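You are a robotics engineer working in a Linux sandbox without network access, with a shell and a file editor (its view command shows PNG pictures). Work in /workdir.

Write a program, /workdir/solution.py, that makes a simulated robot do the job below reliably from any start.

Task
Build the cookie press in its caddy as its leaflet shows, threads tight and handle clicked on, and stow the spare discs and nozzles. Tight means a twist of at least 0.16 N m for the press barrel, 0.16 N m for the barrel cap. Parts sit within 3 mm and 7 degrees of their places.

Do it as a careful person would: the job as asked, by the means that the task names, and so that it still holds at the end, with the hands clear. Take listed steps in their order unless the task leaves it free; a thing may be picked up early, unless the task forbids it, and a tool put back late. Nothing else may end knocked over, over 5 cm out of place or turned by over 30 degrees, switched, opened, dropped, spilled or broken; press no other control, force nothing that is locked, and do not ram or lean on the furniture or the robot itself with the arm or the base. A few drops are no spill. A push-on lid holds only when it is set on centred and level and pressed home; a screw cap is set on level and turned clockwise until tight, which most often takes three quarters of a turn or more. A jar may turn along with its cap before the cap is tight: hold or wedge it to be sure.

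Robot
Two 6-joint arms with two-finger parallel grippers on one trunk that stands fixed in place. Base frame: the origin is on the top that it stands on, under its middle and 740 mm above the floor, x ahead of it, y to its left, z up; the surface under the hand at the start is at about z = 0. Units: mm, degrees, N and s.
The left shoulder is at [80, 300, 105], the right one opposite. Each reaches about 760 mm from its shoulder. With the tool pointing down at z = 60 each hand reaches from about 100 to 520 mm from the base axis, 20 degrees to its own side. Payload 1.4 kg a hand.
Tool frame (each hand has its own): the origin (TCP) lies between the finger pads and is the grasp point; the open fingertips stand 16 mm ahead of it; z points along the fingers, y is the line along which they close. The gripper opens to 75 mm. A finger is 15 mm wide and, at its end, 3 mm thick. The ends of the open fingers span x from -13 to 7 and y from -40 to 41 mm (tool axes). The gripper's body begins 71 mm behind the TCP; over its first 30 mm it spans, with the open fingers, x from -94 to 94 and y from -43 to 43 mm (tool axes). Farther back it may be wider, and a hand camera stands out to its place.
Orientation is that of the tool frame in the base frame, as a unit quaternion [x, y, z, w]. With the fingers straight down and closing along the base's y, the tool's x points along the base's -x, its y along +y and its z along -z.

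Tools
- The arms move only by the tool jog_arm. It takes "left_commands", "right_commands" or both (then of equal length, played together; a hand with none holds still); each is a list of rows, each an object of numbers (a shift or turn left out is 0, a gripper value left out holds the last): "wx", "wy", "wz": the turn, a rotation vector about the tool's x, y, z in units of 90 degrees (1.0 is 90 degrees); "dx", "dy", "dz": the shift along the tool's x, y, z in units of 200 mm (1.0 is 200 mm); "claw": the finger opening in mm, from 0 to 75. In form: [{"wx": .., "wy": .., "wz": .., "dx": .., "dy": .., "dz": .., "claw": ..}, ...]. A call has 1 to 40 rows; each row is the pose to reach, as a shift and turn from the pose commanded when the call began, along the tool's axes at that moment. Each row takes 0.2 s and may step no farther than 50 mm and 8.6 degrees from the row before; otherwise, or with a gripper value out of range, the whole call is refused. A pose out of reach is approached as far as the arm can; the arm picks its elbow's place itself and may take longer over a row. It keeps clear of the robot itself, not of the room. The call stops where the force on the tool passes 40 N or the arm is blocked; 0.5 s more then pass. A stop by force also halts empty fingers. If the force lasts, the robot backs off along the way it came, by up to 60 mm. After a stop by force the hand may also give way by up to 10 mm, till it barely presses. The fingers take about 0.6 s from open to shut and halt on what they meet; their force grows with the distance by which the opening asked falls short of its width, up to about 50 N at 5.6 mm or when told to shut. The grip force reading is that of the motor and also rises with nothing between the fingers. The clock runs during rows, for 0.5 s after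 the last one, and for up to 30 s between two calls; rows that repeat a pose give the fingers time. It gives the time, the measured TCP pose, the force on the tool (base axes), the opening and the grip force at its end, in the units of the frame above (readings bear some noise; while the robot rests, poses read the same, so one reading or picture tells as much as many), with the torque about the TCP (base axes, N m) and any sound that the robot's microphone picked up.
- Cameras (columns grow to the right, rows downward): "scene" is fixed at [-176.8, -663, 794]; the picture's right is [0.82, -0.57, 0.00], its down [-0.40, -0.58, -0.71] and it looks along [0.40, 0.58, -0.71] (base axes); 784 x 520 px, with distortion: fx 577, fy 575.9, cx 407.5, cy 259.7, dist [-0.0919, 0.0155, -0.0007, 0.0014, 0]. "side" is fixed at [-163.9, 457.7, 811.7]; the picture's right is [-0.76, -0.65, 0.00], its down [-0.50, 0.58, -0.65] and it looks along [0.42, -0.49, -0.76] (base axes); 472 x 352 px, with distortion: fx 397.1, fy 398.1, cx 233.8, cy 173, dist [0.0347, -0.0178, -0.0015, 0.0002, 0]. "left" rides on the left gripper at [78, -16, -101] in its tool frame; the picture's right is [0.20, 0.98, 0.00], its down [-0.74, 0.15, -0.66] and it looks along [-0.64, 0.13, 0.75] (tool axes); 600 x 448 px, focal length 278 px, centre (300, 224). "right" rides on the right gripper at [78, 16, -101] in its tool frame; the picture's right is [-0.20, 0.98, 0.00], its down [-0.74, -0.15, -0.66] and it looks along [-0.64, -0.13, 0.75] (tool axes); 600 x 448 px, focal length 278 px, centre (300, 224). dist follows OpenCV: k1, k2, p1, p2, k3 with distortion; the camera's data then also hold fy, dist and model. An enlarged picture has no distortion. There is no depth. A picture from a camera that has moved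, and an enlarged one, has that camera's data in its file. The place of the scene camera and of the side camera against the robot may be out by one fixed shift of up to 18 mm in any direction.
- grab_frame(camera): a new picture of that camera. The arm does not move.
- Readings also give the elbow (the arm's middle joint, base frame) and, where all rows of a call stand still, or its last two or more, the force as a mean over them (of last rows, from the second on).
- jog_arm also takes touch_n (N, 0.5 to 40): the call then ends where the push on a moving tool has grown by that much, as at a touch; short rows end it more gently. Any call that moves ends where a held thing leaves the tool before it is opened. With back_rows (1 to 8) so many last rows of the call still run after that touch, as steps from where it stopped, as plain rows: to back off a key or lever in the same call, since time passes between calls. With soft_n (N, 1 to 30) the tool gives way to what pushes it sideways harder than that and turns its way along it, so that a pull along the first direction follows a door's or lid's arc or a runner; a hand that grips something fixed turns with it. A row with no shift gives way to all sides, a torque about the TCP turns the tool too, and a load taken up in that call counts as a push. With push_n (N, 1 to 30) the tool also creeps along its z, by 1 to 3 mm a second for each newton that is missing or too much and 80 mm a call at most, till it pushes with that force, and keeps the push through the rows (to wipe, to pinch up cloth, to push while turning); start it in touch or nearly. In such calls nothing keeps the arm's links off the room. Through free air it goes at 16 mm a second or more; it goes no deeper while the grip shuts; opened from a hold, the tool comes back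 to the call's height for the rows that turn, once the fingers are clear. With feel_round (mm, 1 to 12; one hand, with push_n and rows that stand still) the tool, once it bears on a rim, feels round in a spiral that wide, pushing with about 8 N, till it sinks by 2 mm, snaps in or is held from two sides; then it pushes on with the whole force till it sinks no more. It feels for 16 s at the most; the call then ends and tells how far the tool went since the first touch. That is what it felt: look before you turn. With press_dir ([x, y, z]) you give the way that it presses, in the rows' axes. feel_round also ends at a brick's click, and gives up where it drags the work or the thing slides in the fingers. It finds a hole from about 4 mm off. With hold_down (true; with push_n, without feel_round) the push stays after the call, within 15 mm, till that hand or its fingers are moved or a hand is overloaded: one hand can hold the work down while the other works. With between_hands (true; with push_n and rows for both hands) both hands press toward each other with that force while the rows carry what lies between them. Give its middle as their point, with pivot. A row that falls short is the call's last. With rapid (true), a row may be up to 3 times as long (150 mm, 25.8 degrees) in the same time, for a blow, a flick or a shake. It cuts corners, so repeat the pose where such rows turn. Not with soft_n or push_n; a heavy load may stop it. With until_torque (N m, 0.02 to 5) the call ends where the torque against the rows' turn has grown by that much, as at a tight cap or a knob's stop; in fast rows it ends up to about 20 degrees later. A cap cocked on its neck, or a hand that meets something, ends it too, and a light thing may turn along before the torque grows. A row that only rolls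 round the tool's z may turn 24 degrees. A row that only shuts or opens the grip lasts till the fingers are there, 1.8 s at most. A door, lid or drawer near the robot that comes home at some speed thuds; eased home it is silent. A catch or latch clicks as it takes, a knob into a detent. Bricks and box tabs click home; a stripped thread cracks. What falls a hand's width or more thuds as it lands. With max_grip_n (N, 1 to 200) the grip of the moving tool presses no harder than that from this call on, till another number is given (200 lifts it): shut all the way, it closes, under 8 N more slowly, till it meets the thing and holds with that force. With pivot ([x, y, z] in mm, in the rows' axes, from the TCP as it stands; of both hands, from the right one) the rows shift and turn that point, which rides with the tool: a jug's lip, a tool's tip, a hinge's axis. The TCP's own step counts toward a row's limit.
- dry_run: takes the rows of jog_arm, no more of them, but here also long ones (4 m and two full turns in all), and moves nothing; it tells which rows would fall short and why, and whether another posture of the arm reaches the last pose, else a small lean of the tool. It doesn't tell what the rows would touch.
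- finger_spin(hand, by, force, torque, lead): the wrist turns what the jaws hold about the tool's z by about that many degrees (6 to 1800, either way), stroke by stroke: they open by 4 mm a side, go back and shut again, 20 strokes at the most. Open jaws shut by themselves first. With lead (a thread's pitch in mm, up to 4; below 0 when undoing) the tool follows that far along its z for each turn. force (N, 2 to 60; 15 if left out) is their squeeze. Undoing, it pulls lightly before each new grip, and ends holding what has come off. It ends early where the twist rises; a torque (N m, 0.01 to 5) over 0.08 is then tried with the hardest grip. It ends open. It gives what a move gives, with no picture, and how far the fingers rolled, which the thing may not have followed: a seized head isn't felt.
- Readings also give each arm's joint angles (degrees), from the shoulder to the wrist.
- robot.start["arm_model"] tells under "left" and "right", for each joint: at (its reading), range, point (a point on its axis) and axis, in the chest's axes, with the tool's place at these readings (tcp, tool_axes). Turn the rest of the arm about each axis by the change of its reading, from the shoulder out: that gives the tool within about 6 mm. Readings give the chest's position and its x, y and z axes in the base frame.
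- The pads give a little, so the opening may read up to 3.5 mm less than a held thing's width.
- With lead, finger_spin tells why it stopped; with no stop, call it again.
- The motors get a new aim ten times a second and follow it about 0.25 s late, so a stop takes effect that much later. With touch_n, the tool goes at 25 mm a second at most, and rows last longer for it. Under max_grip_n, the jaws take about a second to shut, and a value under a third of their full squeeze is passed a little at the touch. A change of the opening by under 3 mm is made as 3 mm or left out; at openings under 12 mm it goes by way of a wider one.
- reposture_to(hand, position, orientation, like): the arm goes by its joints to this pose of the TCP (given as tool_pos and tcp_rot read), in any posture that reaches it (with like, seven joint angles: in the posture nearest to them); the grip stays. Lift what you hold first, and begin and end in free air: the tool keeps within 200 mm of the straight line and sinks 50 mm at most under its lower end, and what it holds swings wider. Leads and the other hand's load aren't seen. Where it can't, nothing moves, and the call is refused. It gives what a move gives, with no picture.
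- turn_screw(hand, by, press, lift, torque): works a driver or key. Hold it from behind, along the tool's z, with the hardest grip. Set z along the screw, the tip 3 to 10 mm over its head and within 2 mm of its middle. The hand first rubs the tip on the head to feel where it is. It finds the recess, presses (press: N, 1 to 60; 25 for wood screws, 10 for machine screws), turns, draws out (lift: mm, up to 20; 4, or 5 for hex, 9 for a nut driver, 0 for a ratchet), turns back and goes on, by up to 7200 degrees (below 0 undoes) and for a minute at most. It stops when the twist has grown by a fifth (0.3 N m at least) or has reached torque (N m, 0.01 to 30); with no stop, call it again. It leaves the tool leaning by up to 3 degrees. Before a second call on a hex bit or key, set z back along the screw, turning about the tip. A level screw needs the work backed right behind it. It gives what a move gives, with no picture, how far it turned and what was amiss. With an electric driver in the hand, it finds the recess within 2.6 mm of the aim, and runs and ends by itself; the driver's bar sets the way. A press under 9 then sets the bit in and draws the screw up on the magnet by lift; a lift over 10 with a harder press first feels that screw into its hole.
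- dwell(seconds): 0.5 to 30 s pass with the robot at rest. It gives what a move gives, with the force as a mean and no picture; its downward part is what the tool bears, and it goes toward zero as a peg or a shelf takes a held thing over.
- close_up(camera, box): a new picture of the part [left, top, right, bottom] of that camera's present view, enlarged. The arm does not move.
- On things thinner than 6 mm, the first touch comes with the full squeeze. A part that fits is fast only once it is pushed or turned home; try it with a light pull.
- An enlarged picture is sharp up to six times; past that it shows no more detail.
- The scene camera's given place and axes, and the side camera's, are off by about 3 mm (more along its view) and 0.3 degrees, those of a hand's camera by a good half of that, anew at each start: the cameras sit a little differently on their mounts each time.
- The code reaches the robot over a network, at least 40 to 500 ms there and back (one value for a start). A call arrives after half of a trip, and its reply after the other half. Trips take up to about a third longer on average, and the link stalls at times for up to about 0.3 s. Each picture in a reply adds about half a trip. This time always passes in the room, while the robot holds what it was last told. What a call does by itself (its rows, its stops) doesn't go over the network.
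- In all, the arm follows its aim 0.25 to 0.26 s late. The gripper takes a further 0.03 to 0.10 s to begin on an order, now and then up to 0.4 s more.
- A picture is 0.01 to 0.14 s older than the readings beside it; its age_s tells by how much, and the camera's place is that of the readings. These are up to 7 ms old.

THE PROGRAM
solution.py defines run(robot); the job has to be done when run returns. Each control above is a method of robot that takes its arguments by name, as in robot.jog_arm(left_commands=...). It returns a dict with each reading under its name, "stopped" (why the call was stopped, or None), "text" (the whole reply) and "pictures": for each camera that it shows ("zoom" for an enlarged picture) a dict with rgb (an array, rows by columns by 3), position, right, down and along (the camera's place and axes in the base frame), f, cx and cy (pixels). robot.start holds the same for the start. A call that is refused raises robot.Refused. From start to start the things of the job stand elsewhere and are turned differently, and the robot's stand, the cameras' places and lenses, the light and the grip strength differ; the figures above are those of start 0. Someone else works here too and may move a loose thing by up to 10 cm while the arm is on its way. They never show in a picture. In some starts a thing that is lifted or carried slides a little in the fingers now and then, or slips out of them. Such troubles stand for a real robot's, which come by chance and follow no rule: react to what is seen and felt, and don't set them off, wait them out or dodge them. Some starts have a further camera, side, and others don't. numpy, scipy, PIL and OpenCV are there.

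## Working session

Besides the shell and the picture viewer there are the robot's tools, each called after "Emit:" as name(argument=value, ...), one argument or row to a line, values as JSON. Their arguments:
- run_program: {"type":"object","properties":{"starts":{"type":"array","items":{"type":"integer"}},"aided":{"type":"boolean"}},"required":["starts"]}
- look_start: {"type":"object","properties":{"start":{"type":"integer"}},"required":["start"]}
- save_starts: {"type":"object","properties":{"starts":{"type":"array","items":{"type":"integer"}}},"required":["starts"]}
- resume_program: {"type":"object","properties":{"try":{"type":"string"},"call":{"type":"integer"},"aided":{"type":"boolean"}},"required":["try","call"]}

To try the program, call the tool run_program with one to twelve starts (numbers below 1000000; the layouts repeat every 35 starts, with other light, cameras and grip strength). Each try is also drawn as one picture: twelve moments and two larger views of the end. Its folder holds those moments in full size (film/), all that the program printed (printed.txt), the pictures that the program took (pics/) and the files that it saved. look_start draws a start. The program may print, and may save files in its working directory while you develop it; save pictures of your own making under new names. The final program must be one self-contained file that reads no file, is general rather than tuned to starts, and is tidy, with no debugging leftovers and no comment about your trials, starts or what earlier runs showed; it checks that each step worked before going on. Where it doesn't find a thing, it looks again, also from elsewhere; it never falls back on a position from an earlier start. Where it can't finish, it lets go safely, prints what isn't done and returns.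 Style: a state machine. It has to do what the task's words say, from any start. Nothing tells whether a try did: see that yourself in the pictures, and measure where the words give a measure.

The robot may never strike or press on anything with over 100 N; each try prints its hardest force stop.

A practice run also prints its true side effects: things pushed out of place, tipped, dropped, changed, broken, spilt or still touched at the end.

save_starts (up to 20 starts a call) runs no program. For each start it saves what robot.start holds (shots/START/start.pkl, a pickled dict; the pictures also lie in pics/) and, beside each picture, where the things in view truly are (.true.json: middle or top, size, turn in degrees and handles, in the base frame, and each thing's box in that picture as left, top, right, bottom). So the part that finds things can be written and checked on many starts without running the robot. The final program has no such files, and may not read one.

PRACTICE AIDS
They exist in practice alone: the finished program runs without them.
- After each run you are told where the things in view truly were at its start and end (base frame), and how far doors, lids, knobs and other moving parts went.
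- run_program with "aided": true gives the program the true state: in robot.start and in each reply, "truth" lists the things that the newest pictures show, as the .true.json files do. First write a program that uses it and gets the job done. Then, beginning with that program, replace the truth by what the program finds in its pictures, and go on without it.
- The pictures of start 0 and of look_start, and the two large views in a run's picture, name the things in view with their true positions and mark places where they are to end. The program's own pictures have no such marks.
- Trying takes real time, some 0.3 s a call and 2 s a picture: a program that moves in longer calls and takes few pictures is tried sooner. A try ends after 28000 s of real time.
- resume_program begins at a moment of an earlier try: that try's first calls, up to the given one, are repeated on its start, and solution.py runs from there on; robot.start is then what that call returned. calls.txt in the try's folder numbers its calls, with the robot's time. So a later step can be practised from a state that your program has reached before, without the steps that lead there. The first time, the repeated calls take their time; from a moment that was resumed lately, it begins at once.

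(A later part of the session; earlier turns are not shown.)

Emit:
run_program(
  starts=[7,31,65,8,19,50,47,80],
  aided=true,
)

```text
start 7: the program ran to its end; ended at 1276 s after 652 calls; force stops 0; side effects: none; picture: runs/039_start7/film.png
truly, at the start (base frame, mm): cookie press caddy middle [267.0, -21.0, 14.0], turned 31.0 degrees; six-sided foot ring middle [293.0, -375.0, 14.0], turned -75.0 degrees; red pattern disc middle [223.0, 208.0, 18.0], turned -86.0 degrees; green pattern disc middle [320.0, 184.0, 26.0], turned -86.0 degrees; blue pattern disc middle [270.0, 240.0, 26.0], turned -86.0 degrees; yellow pattern disc middle [275.0, 181.0, 26.0], turned -86.0 degrees; purple pattern disc middle [315.0, 244.0, 26.0], turned -86.0 degrees; plunger middle [173.0, -188.0, 80.0], turned 54.0 degrees; icing nozzle middle [-14.0, 204.0, 20.0], turned 95.0 degrees; icing nozzle middle [412.0, 315.0, 20.0], turned 102.0 degrees; icing nozzle middle [392.0, 193.0, 20.0], turned -92.0 degrees; press barrel middle [447.0, -436.0, 25.0], turned 2.0 degrees; barrel cap middle [187.0, -371.0, 9.0], turned -25.0 degrees; plunger handle middle [343.0, -272.0, 14.0], turned 71.0 degrees; disc drainer middle [268.0, 212.0, 10.0], turned -86.0 degrees; drilled rail middle [300.0, 440.0, 12.0], turned 0.0 degrees
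truly, at the end (base frame, mm): cookie press caddy middle [267.0, -21.0, 14.0], turned 31.0 degrees; six-sided foot ring middle [267.0, -21.0, 28.0], turned -30.0 degrees; red pattern disc middle [267.0, -22.0, 41.0], turned -121.0 degrees; green pattern disc middle [152.0, -61.0, 34.0], turned -149.0 degrees; blue pattern disc middle [199.0, -34.0, 34.0], turned -149.0 degrees; yellow pattern disc middle [176.0, -98.0, 34.0], turned -148.0 degrees; purple pattern disc middle [223.0, -71.0, 34.0], turned -149.0 degrees; plunger middle [267.0, -22.0, 123.0], turned 74.0 degrees; icing nozzle middle [353.0, 57.0, 34.0], turned -8.0 degrees; icing nozzle middle [336.0, -7.0, 34.0], turned 134.0 degrees; icing nozzle middle [311.0, 33.0, 34.0], turned -153.0 degrees; icing nozzle middle [376.0, 18.0, 34.0], turned -74.0 degrees; press barrel middle [267.0, -21.0, 95.0], turned -128.0 degrees; barrel cap middle [267.0, -21.0, 155.0], turned 143.0 degrees; plunger handle middle [267.0, -22.0, 205.0], turned 116.0 degrees; disc drainer middle [268.0, 212.0, 10.0], turned -85.0 degrees
Setback: the left arm was stopped
Setback: there is no way to take the nozzle part to its place
Setback: there is no way to take the nozzle part to its place
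The press is built and the spare parts are stowed.

start 31: the program ran to its end; ended at 1375 s after 641 calls; force stops 0; side effects: none; picture: runs/039_start31/film.png
truly, at the start (base frame, mm): cookie press caddy middle [243.0, -19.0, 14.0], turned -98.0 degrees; six-sided foot ring middle [386.0, -128.0, 14.0], turned -127.0 degrees; red pattern disc middle [258.0, 296.0, 18.0], turned -109.0 degrees; green pattern disc middle [337.0, 234.0, 26.0], turned -109.0 degrees; blue pattern disc middle [314.0, 306.0, 26.0], turned -109.0 degrees; yellow pattern disc middle [294.0, 249.0, 26.0], turned -109.0 degrees; purple pattern disc middle [357.0, 291.0, 26.0], turned -109.0 degrees; plunger middle [323.0, -439.0, 80.0], turned 121.0 degrees; icing nozzle middle [348.0, 399.0, 20.0], turned -36.0 degrees; icing nozzle middle [53.0, 151.0, 20.0], turned 162.0 degrees; icing nozzle middle [245.0, 412.0, 20.0], turned -81.0 degrees; icing nozzle middle [128.0, -98.0, 20.0], turned 134.0 degrees; press barrel middle [375.0, -293.0, 25.0], turned -15.0 degrees; barrel cap middle [387.0, 103.0, 9.0], turned -166.0 degrees; plunger handle middle [242.0, -266.0, 14.0], turned -57.0 degrees; disc drainer middle [300.0, 281.0, 10.0], turned -109.0 degrees
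truly, at the end (base frame, mm): cookie press caddy middle [243.0, -19.0, 14.0], turned -98.0 degrees; six-sided foot ring middle [243.0, -19.0, 28.0], turned -99.0 degrees; red pattern disc middle [243.0, -20.0, 41.0], turned 154.0 degrees; green pattern disc middle [284.0, 96.0, 34.0], turned 83.0 degrees; yellow pattern disc middle [240.0, 102.0, 34.0], turned 83.0 degrees; purple pattern disc middle [232.0, 46.0, 34.0], turned 82.0 degrees; plunger middle [242.0, -20.0, 123.0], turned -153.0 degrees; icing nozzle middle [251.0, -136.0, 34.0], turned -101.0 degrees; icing nozzle middle [213.0, -81.0, 34.0], turned 115.0 degrees; icing nozzle middle [206.0, -129.0, 34.0], turned 117.0 degrees; icing nozzle middle [258.0, -88.0, 34.0], turned 120.0 degrees; press barrel middle [243.0, -19.0, 95.0], turned -136.0 degrees; barrel cap middle [243.0, -19.0, 155.0], turned 165.0 degrees; plunger handle middle [242.0, -20.0, 205.0], turned -66.0 degrees; disc drainer middle [300.0, 281.0, 10.0], turned -109.0 degrees; drilled rail middle [350.0, 490.0, 12.0], turned 0.0 degrees
Setback: the right arm was stopped
Setback: there is no way to take the nozzle part to its place
Setback: the red part did not go in
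Setback: the red part is not in its place
The press is built and the spare parts are stowed.

start 65: the program ran to its end; ended at 1222 s after 595 calls; force stops 0; side effects: none; picture: runs/039_start65/film.png
truly, at the start (base frame, mm): cookie press caddy middle [295.0, -60.0, 14.0], turned -91.0 degrees; six-sided foot ring middle [187.0, -242.0, 14.0], turned -101.0 degrees; red pattern disc middle [324.0, 228.0, 18.0], turned -93.0 degrees; green pattern disc middle [417.0, 191.0, 26.0], turned -93.0 degrees; blue pattern disc middle [375.0, 254.0, 26.0], turned -93.0 degrees; yellow pattern disc middle [372.0, 194.0, 26.0], turned -93.0 degrees; purple pattern disc middle [420.0, 251.0, 26.0], turned -93.0 degrees; plunger middle [116.0, -124.0, 80.0], turned 64.0 degrees; icing nozzle middle [310.0, 362.0, 20.0], turned 34.0 degrees; icing nozzle middle [142.0, 180.0, 20.0], turned -24.0 degrees; icing nozzle middle [184.0, -86.0, 20.0], turned -171.0 degrees; icing nozzle middle [256.0, 291.0, 20.0], turned 128.0 degrees; press barrel middle [366.0, -269.0, 25.0], turned 176.0 degrees; barrel cap middle [413.0, 30.0, 9.0], turned 49.0 degrees; plunger handle middle [404.0, -383.0, 14.0], turned 119.0 degrees; disc drainer middle [369.0, 226.0, 10.0], turned -93.0 degrees
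truly, at the end (base frame, mm): cookie press caddy middle [295.0, -60.0, 14.0], turned -91.0 degrees; six-sided foot ring middle [295.0, -60.0, 28.0], turned -32.0 degrees; red pattern disc middle [295.0, -60.0, 41.0], turned 140.0 degrees; green pattern disc middle [322.0, 59.0, 34.0], turned -91.0 degrees; blue pattern disc middle [321.0, 4.0, 34.0], turned 89.0 degrees; yellow pattern disc middle [278.0, 57.0, 34.0], turned -91.0 degrees; purple pattern disc middle [277.0, 6.0, 34.0], turned 89.0 degrees; plunger middle [295.0, -61.0, 123.0], turned 42.0 degrees; icing nozzle middle [270.0, -173.0, 34.0], turned -60.0 degrees; icing nozzle middle [272.0, -126.0, 34.0], turned -81.0 degrees; icing nozzle middle [317.0, -127.0, 34.0], turned 163.0 degrees; icing nozzle middle [316.0, -175.0, 34.0], turned 43.0 degrees; press barrel middle [295.0, -60.0, 95.0], turned 152.0 degrees; barrel cap middle [295.0, -60.0, 155.0], turned 80.0 degrees; plunger handle middle [295.0, -61.0, 205.0], turned -174.0 degrees; disc drainer middle [369.0, 226.0, 10.0], turned -94.0 degrees
Setback: the red part did not go in
Setback: there is no way to take the cap part to its place
The press is built and the spare parts are stowed.

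start 8: the program ran to its end; ended at 1010 s after 561 calls; force stops 0; side effects: none; picture: runs/039_start8/film.png
truly, at the start (base frame, mm): cookie press caddy middle [280.0, -318.0, 14.0], turned 169.0 degrees; six-sided foot ring middle [562.0, -645.0, 14.0], turned -40.0 degrees; red pattern disc middle [283.0, -57.0, 18.0], turned -91.0 degrees; green pattern disc middle [378.0, -90.0, 26.0], turned -91.0 degrees; blue pattern disc middle [334.0, -29.0, 26.0], turned -91.0 degrees; yellow pattern disc middle [333.0, -89.0, 26.0], turned -91.0 degrees; purple pattern disc middle [379.0, -30.0, 26.0], turned -91.0 degrees; plunger middle [282.0, -639.0, 80.0], turned -81.0 degrees; icing nozzle middle [195.0, -91.0, 20.0], turned -51.0 degrees; icing nozzle middle [56.0, -100.0, 20.0], turned 2.0 degrees; icing nozzle middle [158.0, 126.0, 20.0], turned -118.0 degrees; icing nozzle middle [210.0, 32.0, 20.0], turned -74.0 degrees; press barrel middle [101.0, -514.0, 25.0], turned 120.0 degrees; barrel cap middle [375.0, -530.0, 9.0], turned -123.0 degrees; plunger handle middle [294.0, -476.0, 14.0], turned -91.0 degrees; square post middle [370.0, 270.0, 93.0], turned -90.0 degrees
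truly, at the end (base frame, mm): cookie press caddy middle [280.0, -318.0, 14.0], turned 169.0 degrees; six-sided foot ring middle [280.0, -318.0, 28.0], turned -72.0 degrees; red pattern disc middle [280.0, -318.0, 41.0], turned -157.0 degrees; green pattern disc middle [390.0, -363.0, 34.0], turned 169.0 degrees; blue pattern disc middle [337.0, -352.0, 34.0], turned 170.0 degrees; yellow pattern disc middle [399.0, -319.0, 34.0], turned 171.0 degrees; purple pattern disc middle [346.0, -309.0, 34.0], turned 170.0 degrees; plunger middle [280.0, -317.0, 123.0], turned -32.0 degrees; icing nozzle middle [211.0, -329.0, 34.0], turned -145.0 degrees; icing nozzle middle [220.0, -283.0, 34.0], turned -47.0 degrees; icing nozzle middle [173.0, -275.0, 34.0], turned -30.0 degrees; icing nozzle middle [164.0, -320.0, 34.0], turned 156.0 degrees; press barrel middle [280.0, -318.0, 95.0], turned 137.0 degrees; barrel cap middle [280.0, -318.0, 155.0], turned -90.0 degrees; plunger handle middle [280.0, -317.0, 205.0], turned -66.0 degrees; square post middle [370.0, 270.0, 93.0], turned -90.0 degrees
Setback: the fingers did not get round the ring part
The press is built and the spare parts are stowed.

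start 19: the program ran to its end; ended at 1088 s after 573 calls; force stops 0; side effects: none; picture: runs/039_start19/film.png
truly, at the start (base frame, mm): cookie press caddy middle [333.0, 199.0, 14.0], turned -87.0 degrees; six-sided foot ring middle [240.0, -226.0, 14.0], turned -133.0 degrees; red pattern disc middle [327.0, 482.0, 18.0], turned -89.0 degrees; green pattern disc middle [422.0, 452.0, 26.0], turned -89.0 degrees; blue pattern disc middle [376.0, 511.0, 26.0], turned -89.0 degrees; yellow pattern disc middle [377.0, 451.0, 26.0], turned -89.0 degrees; purple pattern disc middle [421.0, 512.0, 26.0], turned -89.0 degrees; plunger middle [220.0, -69.0, 80.0], turned -96.0 degrees; icing nozzle middle [257.0, 585.0, 20.0], turned 88.0 degrees; icing nozzle middle [73.0, 521.0, 20.0], turned 124.0 degrees; icing nozzle middle [157.0, 305.0, 20.0], turned 116.0 degrees; icing nozzle middle [169.0, 214.0, 20.0], turned -156.0 degrees; press barrel middle [163.0, 91.0, 25.0], turned 163.0 degrees; barrel cap middle [380.0, -143.0, 9.0], turned 134.0 degrees; plunger handle middle [515.0, -59.0, 14.0], turned -33.0 degrees; screw knob middle [230.0, 770.0, 14.0], turned -90.0 degrees
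truly, at the end (base frame, mm): cookie press caddy middle [333.0, 199.0, 14.0], turned -87.0 degrees; six-sided foot ring middle [333.0, 199.0, 28.0], turned -28.0 degrees; red pattern disc middle [333.0, 199.0, 41.0], turned -135.0 degrees; plunger middle [332.0, 199.0, 123.0], turned -49.0 degrees; icing nozzle middle [317.0, 84.0, 34.0], turned -45.0 degrees; icing nozzle middle [363.0, 86.0, 34.0], turned 10.0 degrees; icing nozzle middle [315.0, 132.0, 34.0], turned -36.0 degrees; icing nozzle middle [361.0, 134.0, 34.0], turned -131.0 degrees; press barrel middle [333.0, 199.0, 95.0], turned -77.0 degrees; barrel cap middle [333.0, 199.0, 155.0], turned 167.0 degrees; plunger handle middle [332.0, 199.0, 205.0], turned -13.0 degrees; pot ring middle [273.0, -488.0, 9.0], turned -90.0 degrees; fondue pot lid middle [125.0, -485.0, 18.0], turned -90.0 degrees; disc drainer middle [368.0, 483.0, 10.0], turned -89.0 degrees; fondue pot middle [392.0, -555.0, 33.0], turned -180.0 degrees; cookie press leaflet middle [602.0, 221.0, 133.0], turned -89.0 degrees
Setback: the nozzle part is not where it was
Setback: the left arm was stopped
Setback: there is no way to take the nozzle part to its place
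Setback: there is no way to take the nozzle part to its place
The press is built and the spare parts are stowed.

start 50: the program ran to its end; ended at 1233 s after 634 calls; force stops 0; side effects: none; picture: runs/039_start50/film.png
truly, at the start (base frame, mm): cookie press caddy middle [300.0, -120.0, 14.0], turned -90.0 degrees; six-sided foot ring middle [238.0, -418.0, 14.0], turned 113.0 degrees; red pattern disc middle [345.0, 158.0, 18.0], turned -77.0 degrees; green pattern disc middle [445.0, 150.0, 26.0], turned -77.0 degrees; blue pattern disc middle [387.0, 197.0, 26.0], turned -77.0 degrees; yellow pattern disc middle [401.0, 139.0, 26.0], turned -77.0 degrees; purple pattern disc middle [431.0, 208.0, 26.0], turned -77.0 degrees; plunger middle [139.0, -432.0, 80.0], turned -32.0 degrees; icing nozzle middle [260.0, 236.0, 20.0], turned 83.0 degrees; icing nozzle middle [214.0, -118.0, 20.0], turned -74.0 degrees; icing nozzle middle [95.0, 97.0, 20.0], turned -78.0 degrees; icing nozzle middle [367.0, 318.0, 20.0], turned -133.0 degrees; press barrel middle [427.0, -45.0, 25.0], turned -99.0 degrees; barrel cap middle [411.0, -247.0, 9.0], turned 65.0 degrees; plunger handle middle [125.0, -113.0, 14.0], turned 173.0 degrees; drilled rail middle [350.0, 390.0, 12.0], turned 0.0 degrees
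truly, at the end (base frame, mm): cookie press caddy middle [300.0, -120.0, 14.0], turned -90.0 degrees; six-sided foot ring middle [300.0, -120.0, 28.0], turned 149.0 degrees; red pattern disc middle [300.0, -120.0, 41.0], turned -107.0 degrees; green pattern disc middle [323.0, -4.0, 34.0], turned -90.0 degrees; blue pattern disc middle [324.0, -57.0, 34.0], turned -90.0 degrees; yellow pattern disc middle [279.0, -4.0, 34.0], turned -89.0 degrees; purple pattern disc middle [281.0, -55.0, 34.0], turned 91.0 degrees; plunger middle [300.0, -120.0, 123.0], turned 87.0 degrees; icing nozzle middle [324.0, -233.0, 34.0], turned 5.0 degrees; icing nozzle middle [324.0, -186.0, 34.0], turned -109.0 degrees; icing nozzle middle [278.0, -186.0, 34.0], turned -162.0 degrees; icing nozzle middle [278.0, -234.0, 34.0], turned 101.0 degrees; press barrel middle [300.0, -120.0, 95.0], turned -121.0 degrees; barrel cap middle [300.0, -120.0, 155.0], turned 99.0 degrees; plunger handle middle [300.0, -120.0, 205.0], turned 152.0 degrees; square post middle [370.0, 470.0, 93.0], turned -90.0 degrees
Setback: there is no way to take the nozzle part to its place
Setback: there is no way to take the nozzle part to its place
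Setback: there is no way to take the nozzle part to its place
Setback: the handle part is not where it was
The press is built and the spare parts are stowed.

start 47: the program ran to its end; ended at 1157 s after 573 calls; force stops 0; side effects: none; picture: runs/039_start47/film.png
truly, at the start (base frame, mm): cookie press caddy middle [313.0, 37.0, 14.0], turned -88.0 degrees; six-sided foot ring middle [105.0, 23.0, 14.0], turned 115.0 degrees; red pattern disc middle [283.0, 286.0, 18.0], turned -85.0 degrees; green pattern disc middle [380.0, 263.0, 26.0], turned -85.0 degrees; blue pattern disc middle [330.0, 319.0, 26.0], turned -85.0 degrees; yellow pattern disc middle [335.0, 259.0, 26.0], turned -85.0 degrees; purple pattern disc middle [375.0, 323.0, 26.0], turned -85.0 degrees; plunger middle [501.0, -315.0, 80.0], turned -116.0 degrees; icing nozzle middle [516.0, 452.0, 20.0], turned -81.0 degrees; icing nozzle middle [456.0, 257.0, 20.0], turned -173.0 degrees; icing nozzle middle [455.0, 329.0, 20.0], turned 36.0 degrees; icing nozzle middle [193.0, 98.0, 20.0], turned 5.0 degrees; press barrel middle [354.0, -203.0, 25.0], turned 143.0 degrees; barrel cap middle [106.0, -167.0, 9.0], turned 179.0 degrees; plunger handle middle [387.0, -334.0, 14.0], turned 82.0 degrees; disc drainer middle [327.0, 290.0, 10.0], turned -85.0 degrees
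truly, at the end (base frame, mm): cookie press caddy middle [313.0, 37.0, 14.0], turned -88.0 degrees; six-sided foot ring middle [313.0, 37.0, 28.0], turned 91.0 degrees; red pattern disc middle [314.0, 36.0, 41.0], turned -123.0 degrees; green pattern disc middle [335.0, 156.0, 34.0], turned 92.0 degrees; blue pattern disc middle [336.0, 99.0, 34.0], turned -88.0 degrees; yellow pattern disc middle [291.0, 155.0, 34.0], turned 92.0 degrees; purple pattern disc middle [292.0, 102.0, 34.0], turned 92.0 degrees; plunger middle [313.0, 36.0, 123.0], turned -58.0 degrees; icing nozzle middle [294.0, -78.0, 34.0], turned -154.0 degrees; icing nozzle middle [293.0, -30.0, 34.0], turned 126.0 degrees; icing nozzle middle [340.0, -77.0, 34.0], turned 27.0 degrees; icing nozzle middle [339.0, -28.0, 34.0], turned -49.0 degrees; press barrel middle [313.0, 37.0, 95.0], turned -120.0 degrees; barrel cap middle [313.0, 37.0, 155.0], turned -131.0 degrees; plunger handle middle [313.0, 36.0, 205.0], turned 139.0 degrees; disc drainer middle [329.0, 290.0, 10.0], turned -85.0 degrees
Setback: the nozzle part is not where it was
The press is built and the spare parts are stowed.

start 80: the program ran to its end; ended at 1239 s after 648 calls; force stops 0; side effects: none; picture: runs/039_start80/film.png
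truly, at the start (base frame, mm): cookie press caddy middle [154.0, -16.0, 14.0], turned -91.0 degrees; six-sided foot ring middle [375.0, -161.0, 14.0], turned -122.0 degrees; red pattern disc middle [281.0, 214.0, 18.0], turned -96.0 degrees; green pattern disc middle [372.0, 172.0, 26.0], turned -96.0 degrees; blue pattern disc middle [334.0, 237.0, 26.0], turned -96.0 degrees; yellow pattern disc middle [327.0, 177.0, 26.0], turned -96.0 degrees; purple pattern disc middle [378.0, 232.0, 26.0], turned -96.0 degrees; plunger middle [148.0, -213.0, 80.0], turned 78.0 degrees; icing nozzle middle [11.0, 73.0, 20.0], turned 89.0 degrees; icing nozzle middle [254.0, 343.0, 20.0], turned -15.0 degrees; icing nozzle middle [401.0, -21.0, 20.0], turned 30.0 degrees; icing nozzle middle [185.0, 318.0, 20.0], turned 50.0 degrees; press barrel middle [198.0, -347.0, 25.0], turned -42.0 degrees; barrel cap middle [318.0, -46.0, 9.0], turned -65.0 degrees; plunger handle middle [323.0, -244.0, 14.0], turned 166.0 degrees; disc drainer middle [326.0, 209.0, 10.0], turned -96.0 degrees
truly, at the end (base frame, mm): cookie press caddy middle [154.0, -16.0, 14.0], turned -91.0 degrees; red pattern disc middle [154.0, -15.0, 41.0], turned -157.0 degrees; green pattern disc middle [180.0, 104.0, 34.0], turned 89.0 degrees; blue pattern disc middle [178.0, 46.0, 34.0], turned -90.0 degrees; yellow pattern disc middle [135.0, 103.0, 34.0], turned -90.0 degrees; purple pattern disc middle [135.0, 49.0, 34.0], turned 89.0 degrees; plunger middle [154.0, -15.0, 123.0], turned 101.0 degrees; icing nozzle middle [11.0, 73.0, 20.0], turned 89.0 degrees; icing nozzle middle [176.0, -130.0, 34.0], turned 18.0 degrees; icing nozzle middle [176.0, -82.0, 34.0], turned -120.0 degrees; icing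 nozzle middle [130.0, -81.0, 34.0], turned 31.0 degrees; press barrel middle [154.0, -16.0, 95.0], turned -102.0 degrees; barrel cap middle [154.0, -16.0, 155.0], turned -89.0 degrees; plunger handle middle [154.0, -15.0, 205.0], turned -141.0 degrees; disc drainer middle [324.0, 209.0, 10.0], turned -96.0 degrees; drilled rail middle [300.0, 490.0, 12.0], turned 0.0 degrees
Setback: the left arm was stopped
Setback: the left arm was stopped
Setback: the left arm was stopped
Setback: the left arm was stopped
Setback: the left arm was stopped
Setback: the left arm was stopped
Setback: the left arm was stopped
Setback: the left arm was stopped
Setback: the left arm was stopped
Setback: the left arm was stopped
Setback: the left arm was stopped
Setback: the left arm was stopped
Setback: the left arm was stopped
Setback: the left arm was stopped
Setback: the left arm was stopped
Setback: the left arm was stopped
Not done: nozzle
```

```bash
cd /workdir; ls; ls runs | tail -20; wc -l src/*; cat dev/lg.sh; cat dev/mk.sh
```

```text
dev
pics
runs
shots
solution.py
src
start0
035_start25
035_start26
036_start28
036_start29
036_start30
036_start31
036_start32
036_start33
036_start34
036_start6
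037_start30
038_start31
039_start19
039_start31
039_start47
039_start50
039_start65
039_start7
039_start8
039_start80
    89 src/a_geom.py
   395 src/b_vision.py
   147 src/c_shapes.py
   297 src/d_arm.py
   295 src/e_world.py
   137 src/f_plan.py
   250 src/g_sight.py
   642 src/h_job.py
  2252 total
#!/bin/bash
# lg.sh run from to [width] : compact log
grep -v -E 'spot|calibrate|CHECKP|== (choose|release|grasp|check|insert|bring|approach|recover|stroke|swing_back|start_screwing|fasten)|refit caddy m=0.[5-9]' /workdir/runs/$1/log.txt | awk -v f=${2:-0} -v t=${3:-99999} '$1>=f && $1<=t' | sed 's/  */ /g; s/\[ /[/g; s/ t=[^ ]* real=[0-9]*//; s/-0\.\([] ]\)/0\1/g; s/\.\([] ]\)/\1/g; s/Setback: //' | uniq | cut -c1-${4:-140}
#!/bin/bash
# mk.sh [extra dev files] -> solution.py ; always refreshes dev/sol.py (library only)
cd /workdir; cat src/*.py > dev/sol.py
cat dev/sol.py > solution.py; for f in "$@"; do cat dev/$f >> solution.py; done
```

```bash
cd /workdir; grep -n "stopped\|short:\|Setback\|setback" runs/039_start80/printed.txt | head -80; wc -l runs/039_start80/printed.txt
```

```text
1:Setback: the left arm was stopped
2:Setback: the left arm was stopped
3:Setback: the left arm was stopped
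4:Setback: the left arm was stopped
5:Setback: the left arm was stopped
6:Setback: the left arm was stopped
7:Setback: the left arm was stopped
8:Setback: the left arm was stopped
9:Setback: the left arm was stopped
10:Setback: the left arm was stopped
11:Setback: the left arm was stopped
12:Setback: the left arm was stopped
13:Setback: the left arm was stopped
14:Setback: the left arm was stopped
15:Setback: the left arm was stopped
16:Setback: the left arm was stopped
17 runs/039_start80/printed.txt
```

```bash
cd /workdir; cat src/a_geom.py src/d_arm.py
```

```text
"""Builds the cookie press in its caddy and stows the spare discs and nozzles.

Lengths are in mm, angles in degrees and poses are 4 x 4 matrices in the base frame.
Things are found by fitting their edges in the pictures; the job itself is the state
machine in class Job at the end of this file.
"""
from collections import namedtuple

import cv2
import numpy as np
from scipy import ndimage
from scipy.sparse.csgraph import dijkstra
from scipy.spatial import ConvexHull
from scipy.spatial.transform import Rotation

# ---------------------------------------------------------------- poses

X, Y, Z = 0, 1, 2


def shift(x=0.0, y=0.0, z=0.0):
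    offset = np.stack(np.broadcast_arrays(x, y, z), -1)
    pose = np.tile(np.eye(4), offset.shape[:-1] + (1, 1))
    pose[..., :3, 3] = offset
    return pose


def turn(axis, angle):
    angle = np.radians(angle)
    a, b = (axis + 1) % 3, (axis + 2) % 3
    pose = np.tile(np.eye(4), np.shape(angle) + (1, 1))
    pose[..., a, a] = pose[..., b, b] = np.cos(angle)
    pose[..., b, a], pose[..., a, b] = np.sin(angle), -np.sin(angle)
    return pose


def frame(axes, origin):
    pose = np.eye(4)
    left, _, right = np.linalg.svd(axes)
    pose[:3, :3], pose[:3, 3] = left @ right, origin
    return pose


def invert(pose):
    return np.linalg.inv(pose)


def carry(pose, points):
    """The points of a frame, told in the frame that the pose is given in."""
    return np.asarray(points, float) @ np.swapaxes(pose[..., :3, :3], -1, -2) + pose[..., None, :3, 3]


def nudge(pose, twist):
    """Shifts the pose by twist[:3] and turns it about its origin by twist[3:]."""
    moved = pose.copy()
    moved[:3, :3] = Rotation.from_rotvec(np.radians(twist[3:])).as_matrix() @ pose[:3, :3]
    moved[:3, 3] += twist[:3]
    return moved


def twist_between(start, end):
    spin = Rotation.from_matrix(end[:3, :3] @ start[:3, :3].T).as_rotvec()
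    return np.r_[end[:3, 3] - start[:3, 3], np.degrees(spin)]


def length(vector):
    return np.linalg.norm(vector, axis=-1)


def unit(vector):
    return vector / np.maximum(length(vector), 1e-9)[..., None]


def angle_between(a, b):
    return np.degrees(np.arccos(np.clip((unit(a) * unit(b)).sum(-1), -1, 1)))


def heading(vector):
    return np.degrees(np.arctan2(vector[..., 1], vector[..., 0]))


def wrap(angle, period=360.0):
    return (angle + period / 2) % period - period / 2


def grid(*axes):
    return np.stack(np.meshgrid(*axes, indexing='ij'), -1).reshape(-1, len(axes))


# ---------------------------------------------------------------- an arm and its model

UPPER_ARM, FOREARM, FOREARM_BEND, WRIST = 264.0, 252.24, 13.76, 74.0
FLANGE = shift(44, 0, 166)
FOOT_BOX = (36, 100, 50)
SURELY_FREE = 14.0  # closer to the robot itself than this, a hand may be held back
JOINT_LOW = np.array([-148, -88, 2, -88, 2, -118.0])
JOINT_HIGH = np.array([173, 118, 175, 88, 178, 118.0])
JOINT_STIFFNESS = np.array([80, 80, 80, 10, 10, 10.0])
REST = np.array([0, -30, 85, 80, 90, 0.0])
LINK_MASSES = ((1, 1.24, (0, 0, 132)), (2, 0.85, (-30, 0, 122)), (3, 0.46, (0, 0, 37)), (4, 0.35, (0, 0, 5)),
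               (5, 0.7, (-39, 0, -96)))

# What the readings don't know: joint offsets, joint give under weight (degrees per N m),
# and a twist each at the arm's foot and at its tool.
ERROR_GUESS = np.r_[np.zeros(6), 0, 0.05, 0.05, 0.5, 1.4, 0, 0, 0, 0, 0, -1.43, 0, np.zeros(6)]
ERROR_SPREAD = np.r_[1.5, 1.5, 1.5, 3, 3, 3, 1e-3, 0.03, 0.05, 0.25, 0.6, 1e-3,
                     3, 3, 1.5, 0.3, 0.3, 1e-3, 2, 2, 3, 0.3, 0.3, 1e-3]


def chain(side, angles):
    """The frames of the six links, the last being the tool's."""
    q = np.moveaxis(np.asarray(angles, float), -1, 0)
    links = [shift(60, side * 300, 104.8) @ turn(Z, -side * q[0]) @ shift(20)]
    links.append(links[-1] @ turn(Y, q[1]))
    links.append(links[-1] @ shift(z=UPPER_ARM) @ turn(Y, q[2]))
    links.append(links[-1] @ shift(*turn(Y, -FOREARM_BEND)[:3, 2] * FOREARM) @ turn(Y, q[3]))
    links.append(links[-1] @ shift(z=WRIST) @ turn(X, -side * (q[4] - 90)))
    links.append(links[-1] @ turn(Z, -side * q[5]) @ FLANGE)
    return np.stack(links, -3)


def unchain(side, tool):
    """The joint angles for poses of the tool; NaN where a pose is out of reach."""
    wrist = (tool @ invert(FLANGE))[..., :3, 3] - [60, side * 300, 104.8]
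    swing = heading(wrist)
    local = turn(Z, -swing) @ tool
    pitch = wrap(np.degrees(np.arctan2(local[..., 0, 2], local[..., 2, 2])) - 120) + 120
    lean = -np.degrees(np.arcsin(np.clip(local[..., 1, 2], -1, 1)))
    roll = heading((turn(X, -lean) @ turn(Y, -pitch) @ local)[..., 0])
    out = length(wrist[..., :2]) - 20 - WRIST * np.sin(np.radians(pitch))
    up = wrist[..., 2] - WRIST * np.cos(np.radians(pitch))
    cosine = (out ** 2 + up ** 2 - UPPER_ARM ** 2 - FOREARM ** 2) / (2 * UPPER_ARM * FOREARM)
    bend = np.arccos(np.where(np.abs(cosine) <= 1, cosine, np.nan))
    shoulder = np.degrees(np.arctan2(out, up) - np.arctan2(FOREARM * np.sin(bend), UPPER_ARM + FOREARM * cosine))
    elbow = np.degrees(bend) + FOREARM_BEND
    return np.stack([-side * swing, shoulder, elbow, pitch - shoulder - elbow, 90 - side * lean, -side * roll], -1)


def joint_axes(side, links):
    """A point on each joint's axis and the axis itself."""
    points = links[..., :3, 3][..., [0, 1, 2, 3, 4, 4], :]
    points[..., 0, :] = 60, side * 300, 0
    axes = [-side * links[..., 0, :3, 2], *(links[..., i, :3, 1] for i in (1, 2, 3)),
            -side * links[..., 4, :3, 0], -side * links[..., 5, :3, 2]]
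    return points, np.stack(axes, -2)


def weight_torques(side, angles):
    links = chain(side, angles)
    points, axes = joint_axes(side, links)
    torques = np.zeros(np.shape(angles))
    for link, mass, centre in LINK_MASSES:
        lever = carry(links[..., link, :, :], [centre]) - points
        torques += (np.cross(lever, [0, 0, -9.81e-3 * mass]) * axes).sum(-1) * (np.arange(6) <= link)
    return torques


def joint_room(angles):
    """Degrees to the nearest joint limit; negative for angles that can't be had."""
    return np.nan_to_num(np.minimum(angles - JOINT_LOW, JOINT_HIGH - angles).min(-1), nan=-99)


def sphere_table(side):
    """Rows of (link, x, y, z, radius, margin, jaw); jaw tells which way a sphere goes as the fingers open."""
    rows = [(0, -20, 0, z, 48, 10, 0) for z in (-85, -45)] + [(0, -5, 0, 0, 52, 10, 0)]
    rows += [(1, 0, 0, z, 36, 15, 0) for z in range(50, 240, 36)] + [(2, -15, 0, 5, 54, 15, 0)]
    rows += [(2, -60, 0, z, 36, 15, 0) for z in range(25, 246, 44)]
    rows += [(3, 0, 0, 10, 42, 12, 0), (3, -45, 0, 50, 44, 12, 0), (4, 0, 0, 5, 40, 12, 0)]
    rows += [(5, -44, 0, z, 36, 10, 0) for z in (-140, -110)]
    rows += [(5, x, y, -80, 20, 6, 0) for x in (-76, -44, -12) for y in (-28, 0, 28)]
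    rows += [(5, x, -0.2 * side * x, 0.3 * x - 140, 12, 8, 0) for x in (0, 20, 40, 60)]
    rows += [(5, 82, -16 * side, -107, 23, 8, 0)]
    for z, back, radius, count, margin in ((14.5, -6.5, 1.5, 3, 0.5), (8, -12, 1.8, 4, 1), (0, -18, 2.3, 4, 1.5),
                                           (-10, -26, 3.3, 4, 2), (-21, -37, 5.5, 4, 2), (-34, -49, 8, 4, 3),
                                           (-48, -66, 11, 4, 3), (-61, -92, 13, 4, 4)):
        rows += [(5, x, jaw * radius, z, radius, margin, jaw)
                 for x in np.linspace(back + radius, 7 - radius, count) for jaw in (1, -1)]
    return np.array(rows, float)


class Setback(Exception):
    """A step did not work out; the job thinks again."""


def read_pose(reading, name):
    return frame(Rotation.from_quat(reading[name + '_tcp_rot']).as_matrix(), reading[name + '_tool_pos'])


def camera_pose(picture):
    return frame(np.array([picture['right'], picture['down'], picture['along']]).T, picture['position'])


def zoom_box(view, points, most=5.0):
    """The part of a view, as close_up takes it, that holds these points."""
    pixels = np.clip(view.project(points), 0, view.size)
    low, high = pixels.min(0), pixels.max(0)
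    half = view.size / 2 * np.clip(((high - low) / view.size).max(), 1 / most, 1)
    middle = np.clip((low + high) / 2, half, view.size - half)
    return np.r_[middle - half, middle + half].tolist()


class Arm:
    """One arm. Joint angles are those that it reads; poses are where the tool truly is."""

    def __init__(self, robot, name, side):
        self.robot, self.name, self.side = robot, name, side
        self.errors = ERROR_GUESS.copy()
        self.spheres = sphere_table(side)
        self.load, self.in_step, self.sounds = None, False, ''
        self.troubles, self.barred = [], []
        self.take(robot.start)
        self.goal = self.aim = self.angles
        self.picture = robot.start['pictures'][name]
        self.mount = invert(read_pose(robot.start, name)) @ camera_pose(self.picture)
        fingers = align(fingers_shape(self.opening), np.eye(4), [View(self.picture, self.mount)], [], np.eye(4),
                        (2, 2, 2, 0.15, 0.15, 0.15), widths=(6, 4, 2.5, 1.5, 1))
        self.lens = invert(fingers.pose) @ self.mount if fingers.match > 0.5 else self.mount

    def take(self, reading):
        self.angles = unchain(self.side, read_pose(reading, self.name))
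        self.opening = reading[self.name + '_opening']
        self.sounds += str(reading.get('heard') or '')
        self.reading = reading

    def slack(self, angles, errors):
        return errors[:6] + errors[6:12] * weight_torques(self.side, angles)

    def ends(self, errors):
        foot = shift(60, self.side * 300)
        return nudge(foot, errors[12:18]) @ invert(foot), nudge(np.eye(4), errors[18:])

    def links(self, angles, errors=None):
        errors = self.errors if errors is None else errors
        foot, tip = self.ends(errors)
        links = foot @ chain(self.side, angles + self.slack(angles, errors))
        links[..., 5, :, :] = links[..., 5, :, :] @ tip
        return links

    def tool(self, angles=None, errors=None):
        return self.links(self.angles if angles is None else angles, errors)[..., 5, :, :]

    def solve(self, tool):
        foot, tip = self.ends(self.errors)
        true = unchain(self.side, invert(foot) @ tool @ invert(tip))
        return true - self.slack(true - self.slack(true, self.errors), self.errors)

    def body(self, links, opening):
        """The middles of the spheres that make up the arm."""
        local = self.spheres[:, 1:4] + self.spheres[:, 6:] * [0, opening / 2, 0]
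        return np.concatenate([carry(links[..., i, :, :], local[self.spheres[:, 0] == i]) for i in range(6)], -2)

    def own_gap(self, angles, opening, load=np.zeros((0, 3))):
        """How far the hand and its load keep from the arm's shoulder, and from the feet of both arms."""
        links = chain(self.side, angles)
        spheres = np.concatenate([self.body(links, opening), carry(links[:, 5], load)], 1)
        link, radius = np.vstack([self.spheres[:, [0, 4]], np.tile([6, 0], (len(load), 1))]).T
        trunk, hand = link <= 1, link >= 4
        shoulder = (length(spheres[:, hand, None] - spheres[:, None, trunk]) - radius[trunk]).min(2) - radius[hand]
        off_foot = np.abs(np.abs(spheres[:, link == 5] - [60, 0, 0]) - [0, 300, 0])
        foot = length(np.maximum(off_foot - FOOT_BOX, 0)) - radius[link == 5]
        return np.minimum(shoulder.min(1), foot.min(1))

    def may_reach(self, angles, opening):
        """Whether the robot lets the hand go there."""
        if self.own_gap(angles[None], opening)[0] > SURELY_FREE:
            return True
        return 'no clear posture' not in self.robot.dry_run(**self.commands([angles], opening))['text']

    def photo(self, points=None, most=5.0):
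        """A new picture of the hand's camera, enlarged on the points if there are any, and the camera's pose."""
        if points is None:
            picture = self.robot.grab_frame(camera=self.name)['pictures'][self.name]
        else:
            box = zoom_box(View(self.picture, self.tool() @ self.lens), points, most)
            picture = self.robot.close_up(camera=self.name, box=box)['pictures']['zoom']
        self.angles = unchain(self.side, camera_pose(picture) @ invert(self.mount))
        return picture, self.tool() @ self.lens

    def look(self, points, most=5.0):
        return View(*self.photo(points, most))

    def fingers(self):
        return fingers_shape(self.opening), self.tool()

    def get_in_step(self):
        """Makes the commanded pose known again, as a stopped call leaves it open."""
        pose = chain(self.side, self.angles)[5]
        try:
            self.take(self.robot.reposture_to(hand=self.name, position=pose[:3, 3].tolist(),
                                              orientation=Rotation.from_matrix(pose[:3, :3]).as_quat().tolist()))
        except self.robot.Refused:
            return
        self.goal = self.aim = unchain(self.side, pose)
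        self.in_step = True

    def commands(self, path, claw):
        """The rows that take the tool through these joint angles."""
        steps = invert(chain(self.side, self.aim)[5]) @ chain(self.side, path)[:, 5]
        rows = [dict(zip(('dx', 'dy', 'dz', 'wx', 'wy', 'wz'),
                         (twist_between(np.eye(4), step) / np.repeat([200, 90], 3)).tolist())) for step in steps]
        return {self.name + '_commands': rows if claw is None else [dict(row, claw=float(claw)) for row in rows]}

    def send(self, path, claw=None, **options):
        """Commands the joint angles row by row; tells whether they all ran."""
        path = np.vstack([np.linspace(start, end, 2 + int(self.strides(start, end, 48, 8.4)))[1:]
                          for start, end in zip([self.aim, *path], path)])
        for first in range(0, len(path), 40):
            part = path[first:first + 40]
            self.take(self.robot.jog_arm(**self.commands(part, claw), **options))
            self.aim = part[-1]
            if self.reading['stopped'] or any('out of reach' in key for key in self.reading):
                self.goal = self.aim = self.angles
                self.in_step = False
                return False
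        return True

    def strides(self, start, end, pace, swivel):
        """How many rows a straight joint move takes, if the tool may shift and turn that much in each."""
        tools = chain(self.side, np.linspace(start, end, 13))[:, 5]
        steps = invert(tools[:-1]) @ tools[1:]
        turns = np.degrees(Rotation.from_matrix(steps[:, :3, :3]).magnitude())
        return 12 * max(length(steps[:, :3, 3]).max() / pace, turns.max() / swivel)

    def paced(self, corners, pace):
        """Rows along straight joint moves through the corners, easing in and out of each."""
        rows = []
        for start, end in zip(corners, corners[1:]):
            share = np.linspace(0, 1, 2 + int(1.3 * self.strides(start, end, pace, 8)))[1:]
            rows += list(start + (end - start) * (share - 0.04 * np.sin(2 * np.pi * share))[:, None])
        return rows

    def follow(self, corners, claw=None):
        pace = 30 if self.load else 45
        if not self.send(self.paced([self.aim] + list(corners), pace) + [corners[-1]] * 2, claw):
            raise Setback(f'the {self.name} arm was stopped on its way')
        self.goal = self.aim

    def glide(self, tool, pace=12.0):
        """Moves the tool straight to a pose, keeping the lead that the command has over the goal."""
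        start = self.tool(self.goal)
        twist = twist_between(start, tool)
        count = int(np.ceil(max(length(twist[:3]) / pace, length(twist[3:]) / 5, 1)))
        self.pass_through([nudge(start, twist * k / count) for k in range(1, count + 1)])

    def stir(self, tool, radius):
        """Circles out from a pose and back in, so that a part that has caught on a rim slips in."""
        share = np.linspace(0, 1, 25)
        offsets = radius * np.sin(np.pi * share)[:, None] * turn(Z, 1080 * share)[:, :3, X]
        self.pass_through(shift(*offsets.T) @ tool)

    def pass_through(self, tools):
        path = self.solve(np.array([*tools, tools[-1]]))
        if joint_room(path).min() < -4:
            raise Setback(f'the {self.name} arm cannot reach there')
        path = self.within_limits(path)
        if not self.send(self.within_limits(path + self.aim - self.goal)):
            raise Setback(f'the {self.name} arm was stopped')
        self.goal = path[-1]

    def within_limits(self, angles):
        return np.clip(angles, JOINT_LOW + 0.1, JOINT_HIGH - 0.1)

    def settle(self, tool, pace=12.0, weights=(1, 1, 0.5, 1.5, 1.5, 1.5), within=0.7):
        """Glides to a pose in free air, then leads the command until the readings agree with it."""
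        self.glide(tool, pace)
        for _ in range(3):
            here = self.tool()
            miss = twist_between(here, tool)
            if length(miss * weights) < within:
                break
            lead = self.solve(nudge(here, 0.9 * miss * np.sign(weights))) - self.angles
            aim = self.goal + np.clip(self.aim + lead - self.goal, -1.5, 1.5)
            if not self.send(self.within_limits([aim, aim])):
                raise Setback(f'the {self.name} arm was stopped')

    def lead_for(self, force):
        """How far the command must lead the soft joints for the tool to push with that force."""
        links = chain(self.side, self.angles)
        points, axes = joint_axes(self.side, links)
        return np.degrees((axes * np.cross((links[5, :3, 3] - points) / 1000, force)).sum(1) / JOINT_STIFFNESS)

    def set_jaws(self, opening, rows=4, **options):
        if not self.send([self.aim] * rows, opening, **options):
            raise Setback(f'the {self.name} hand met something as its fingers moved')
```

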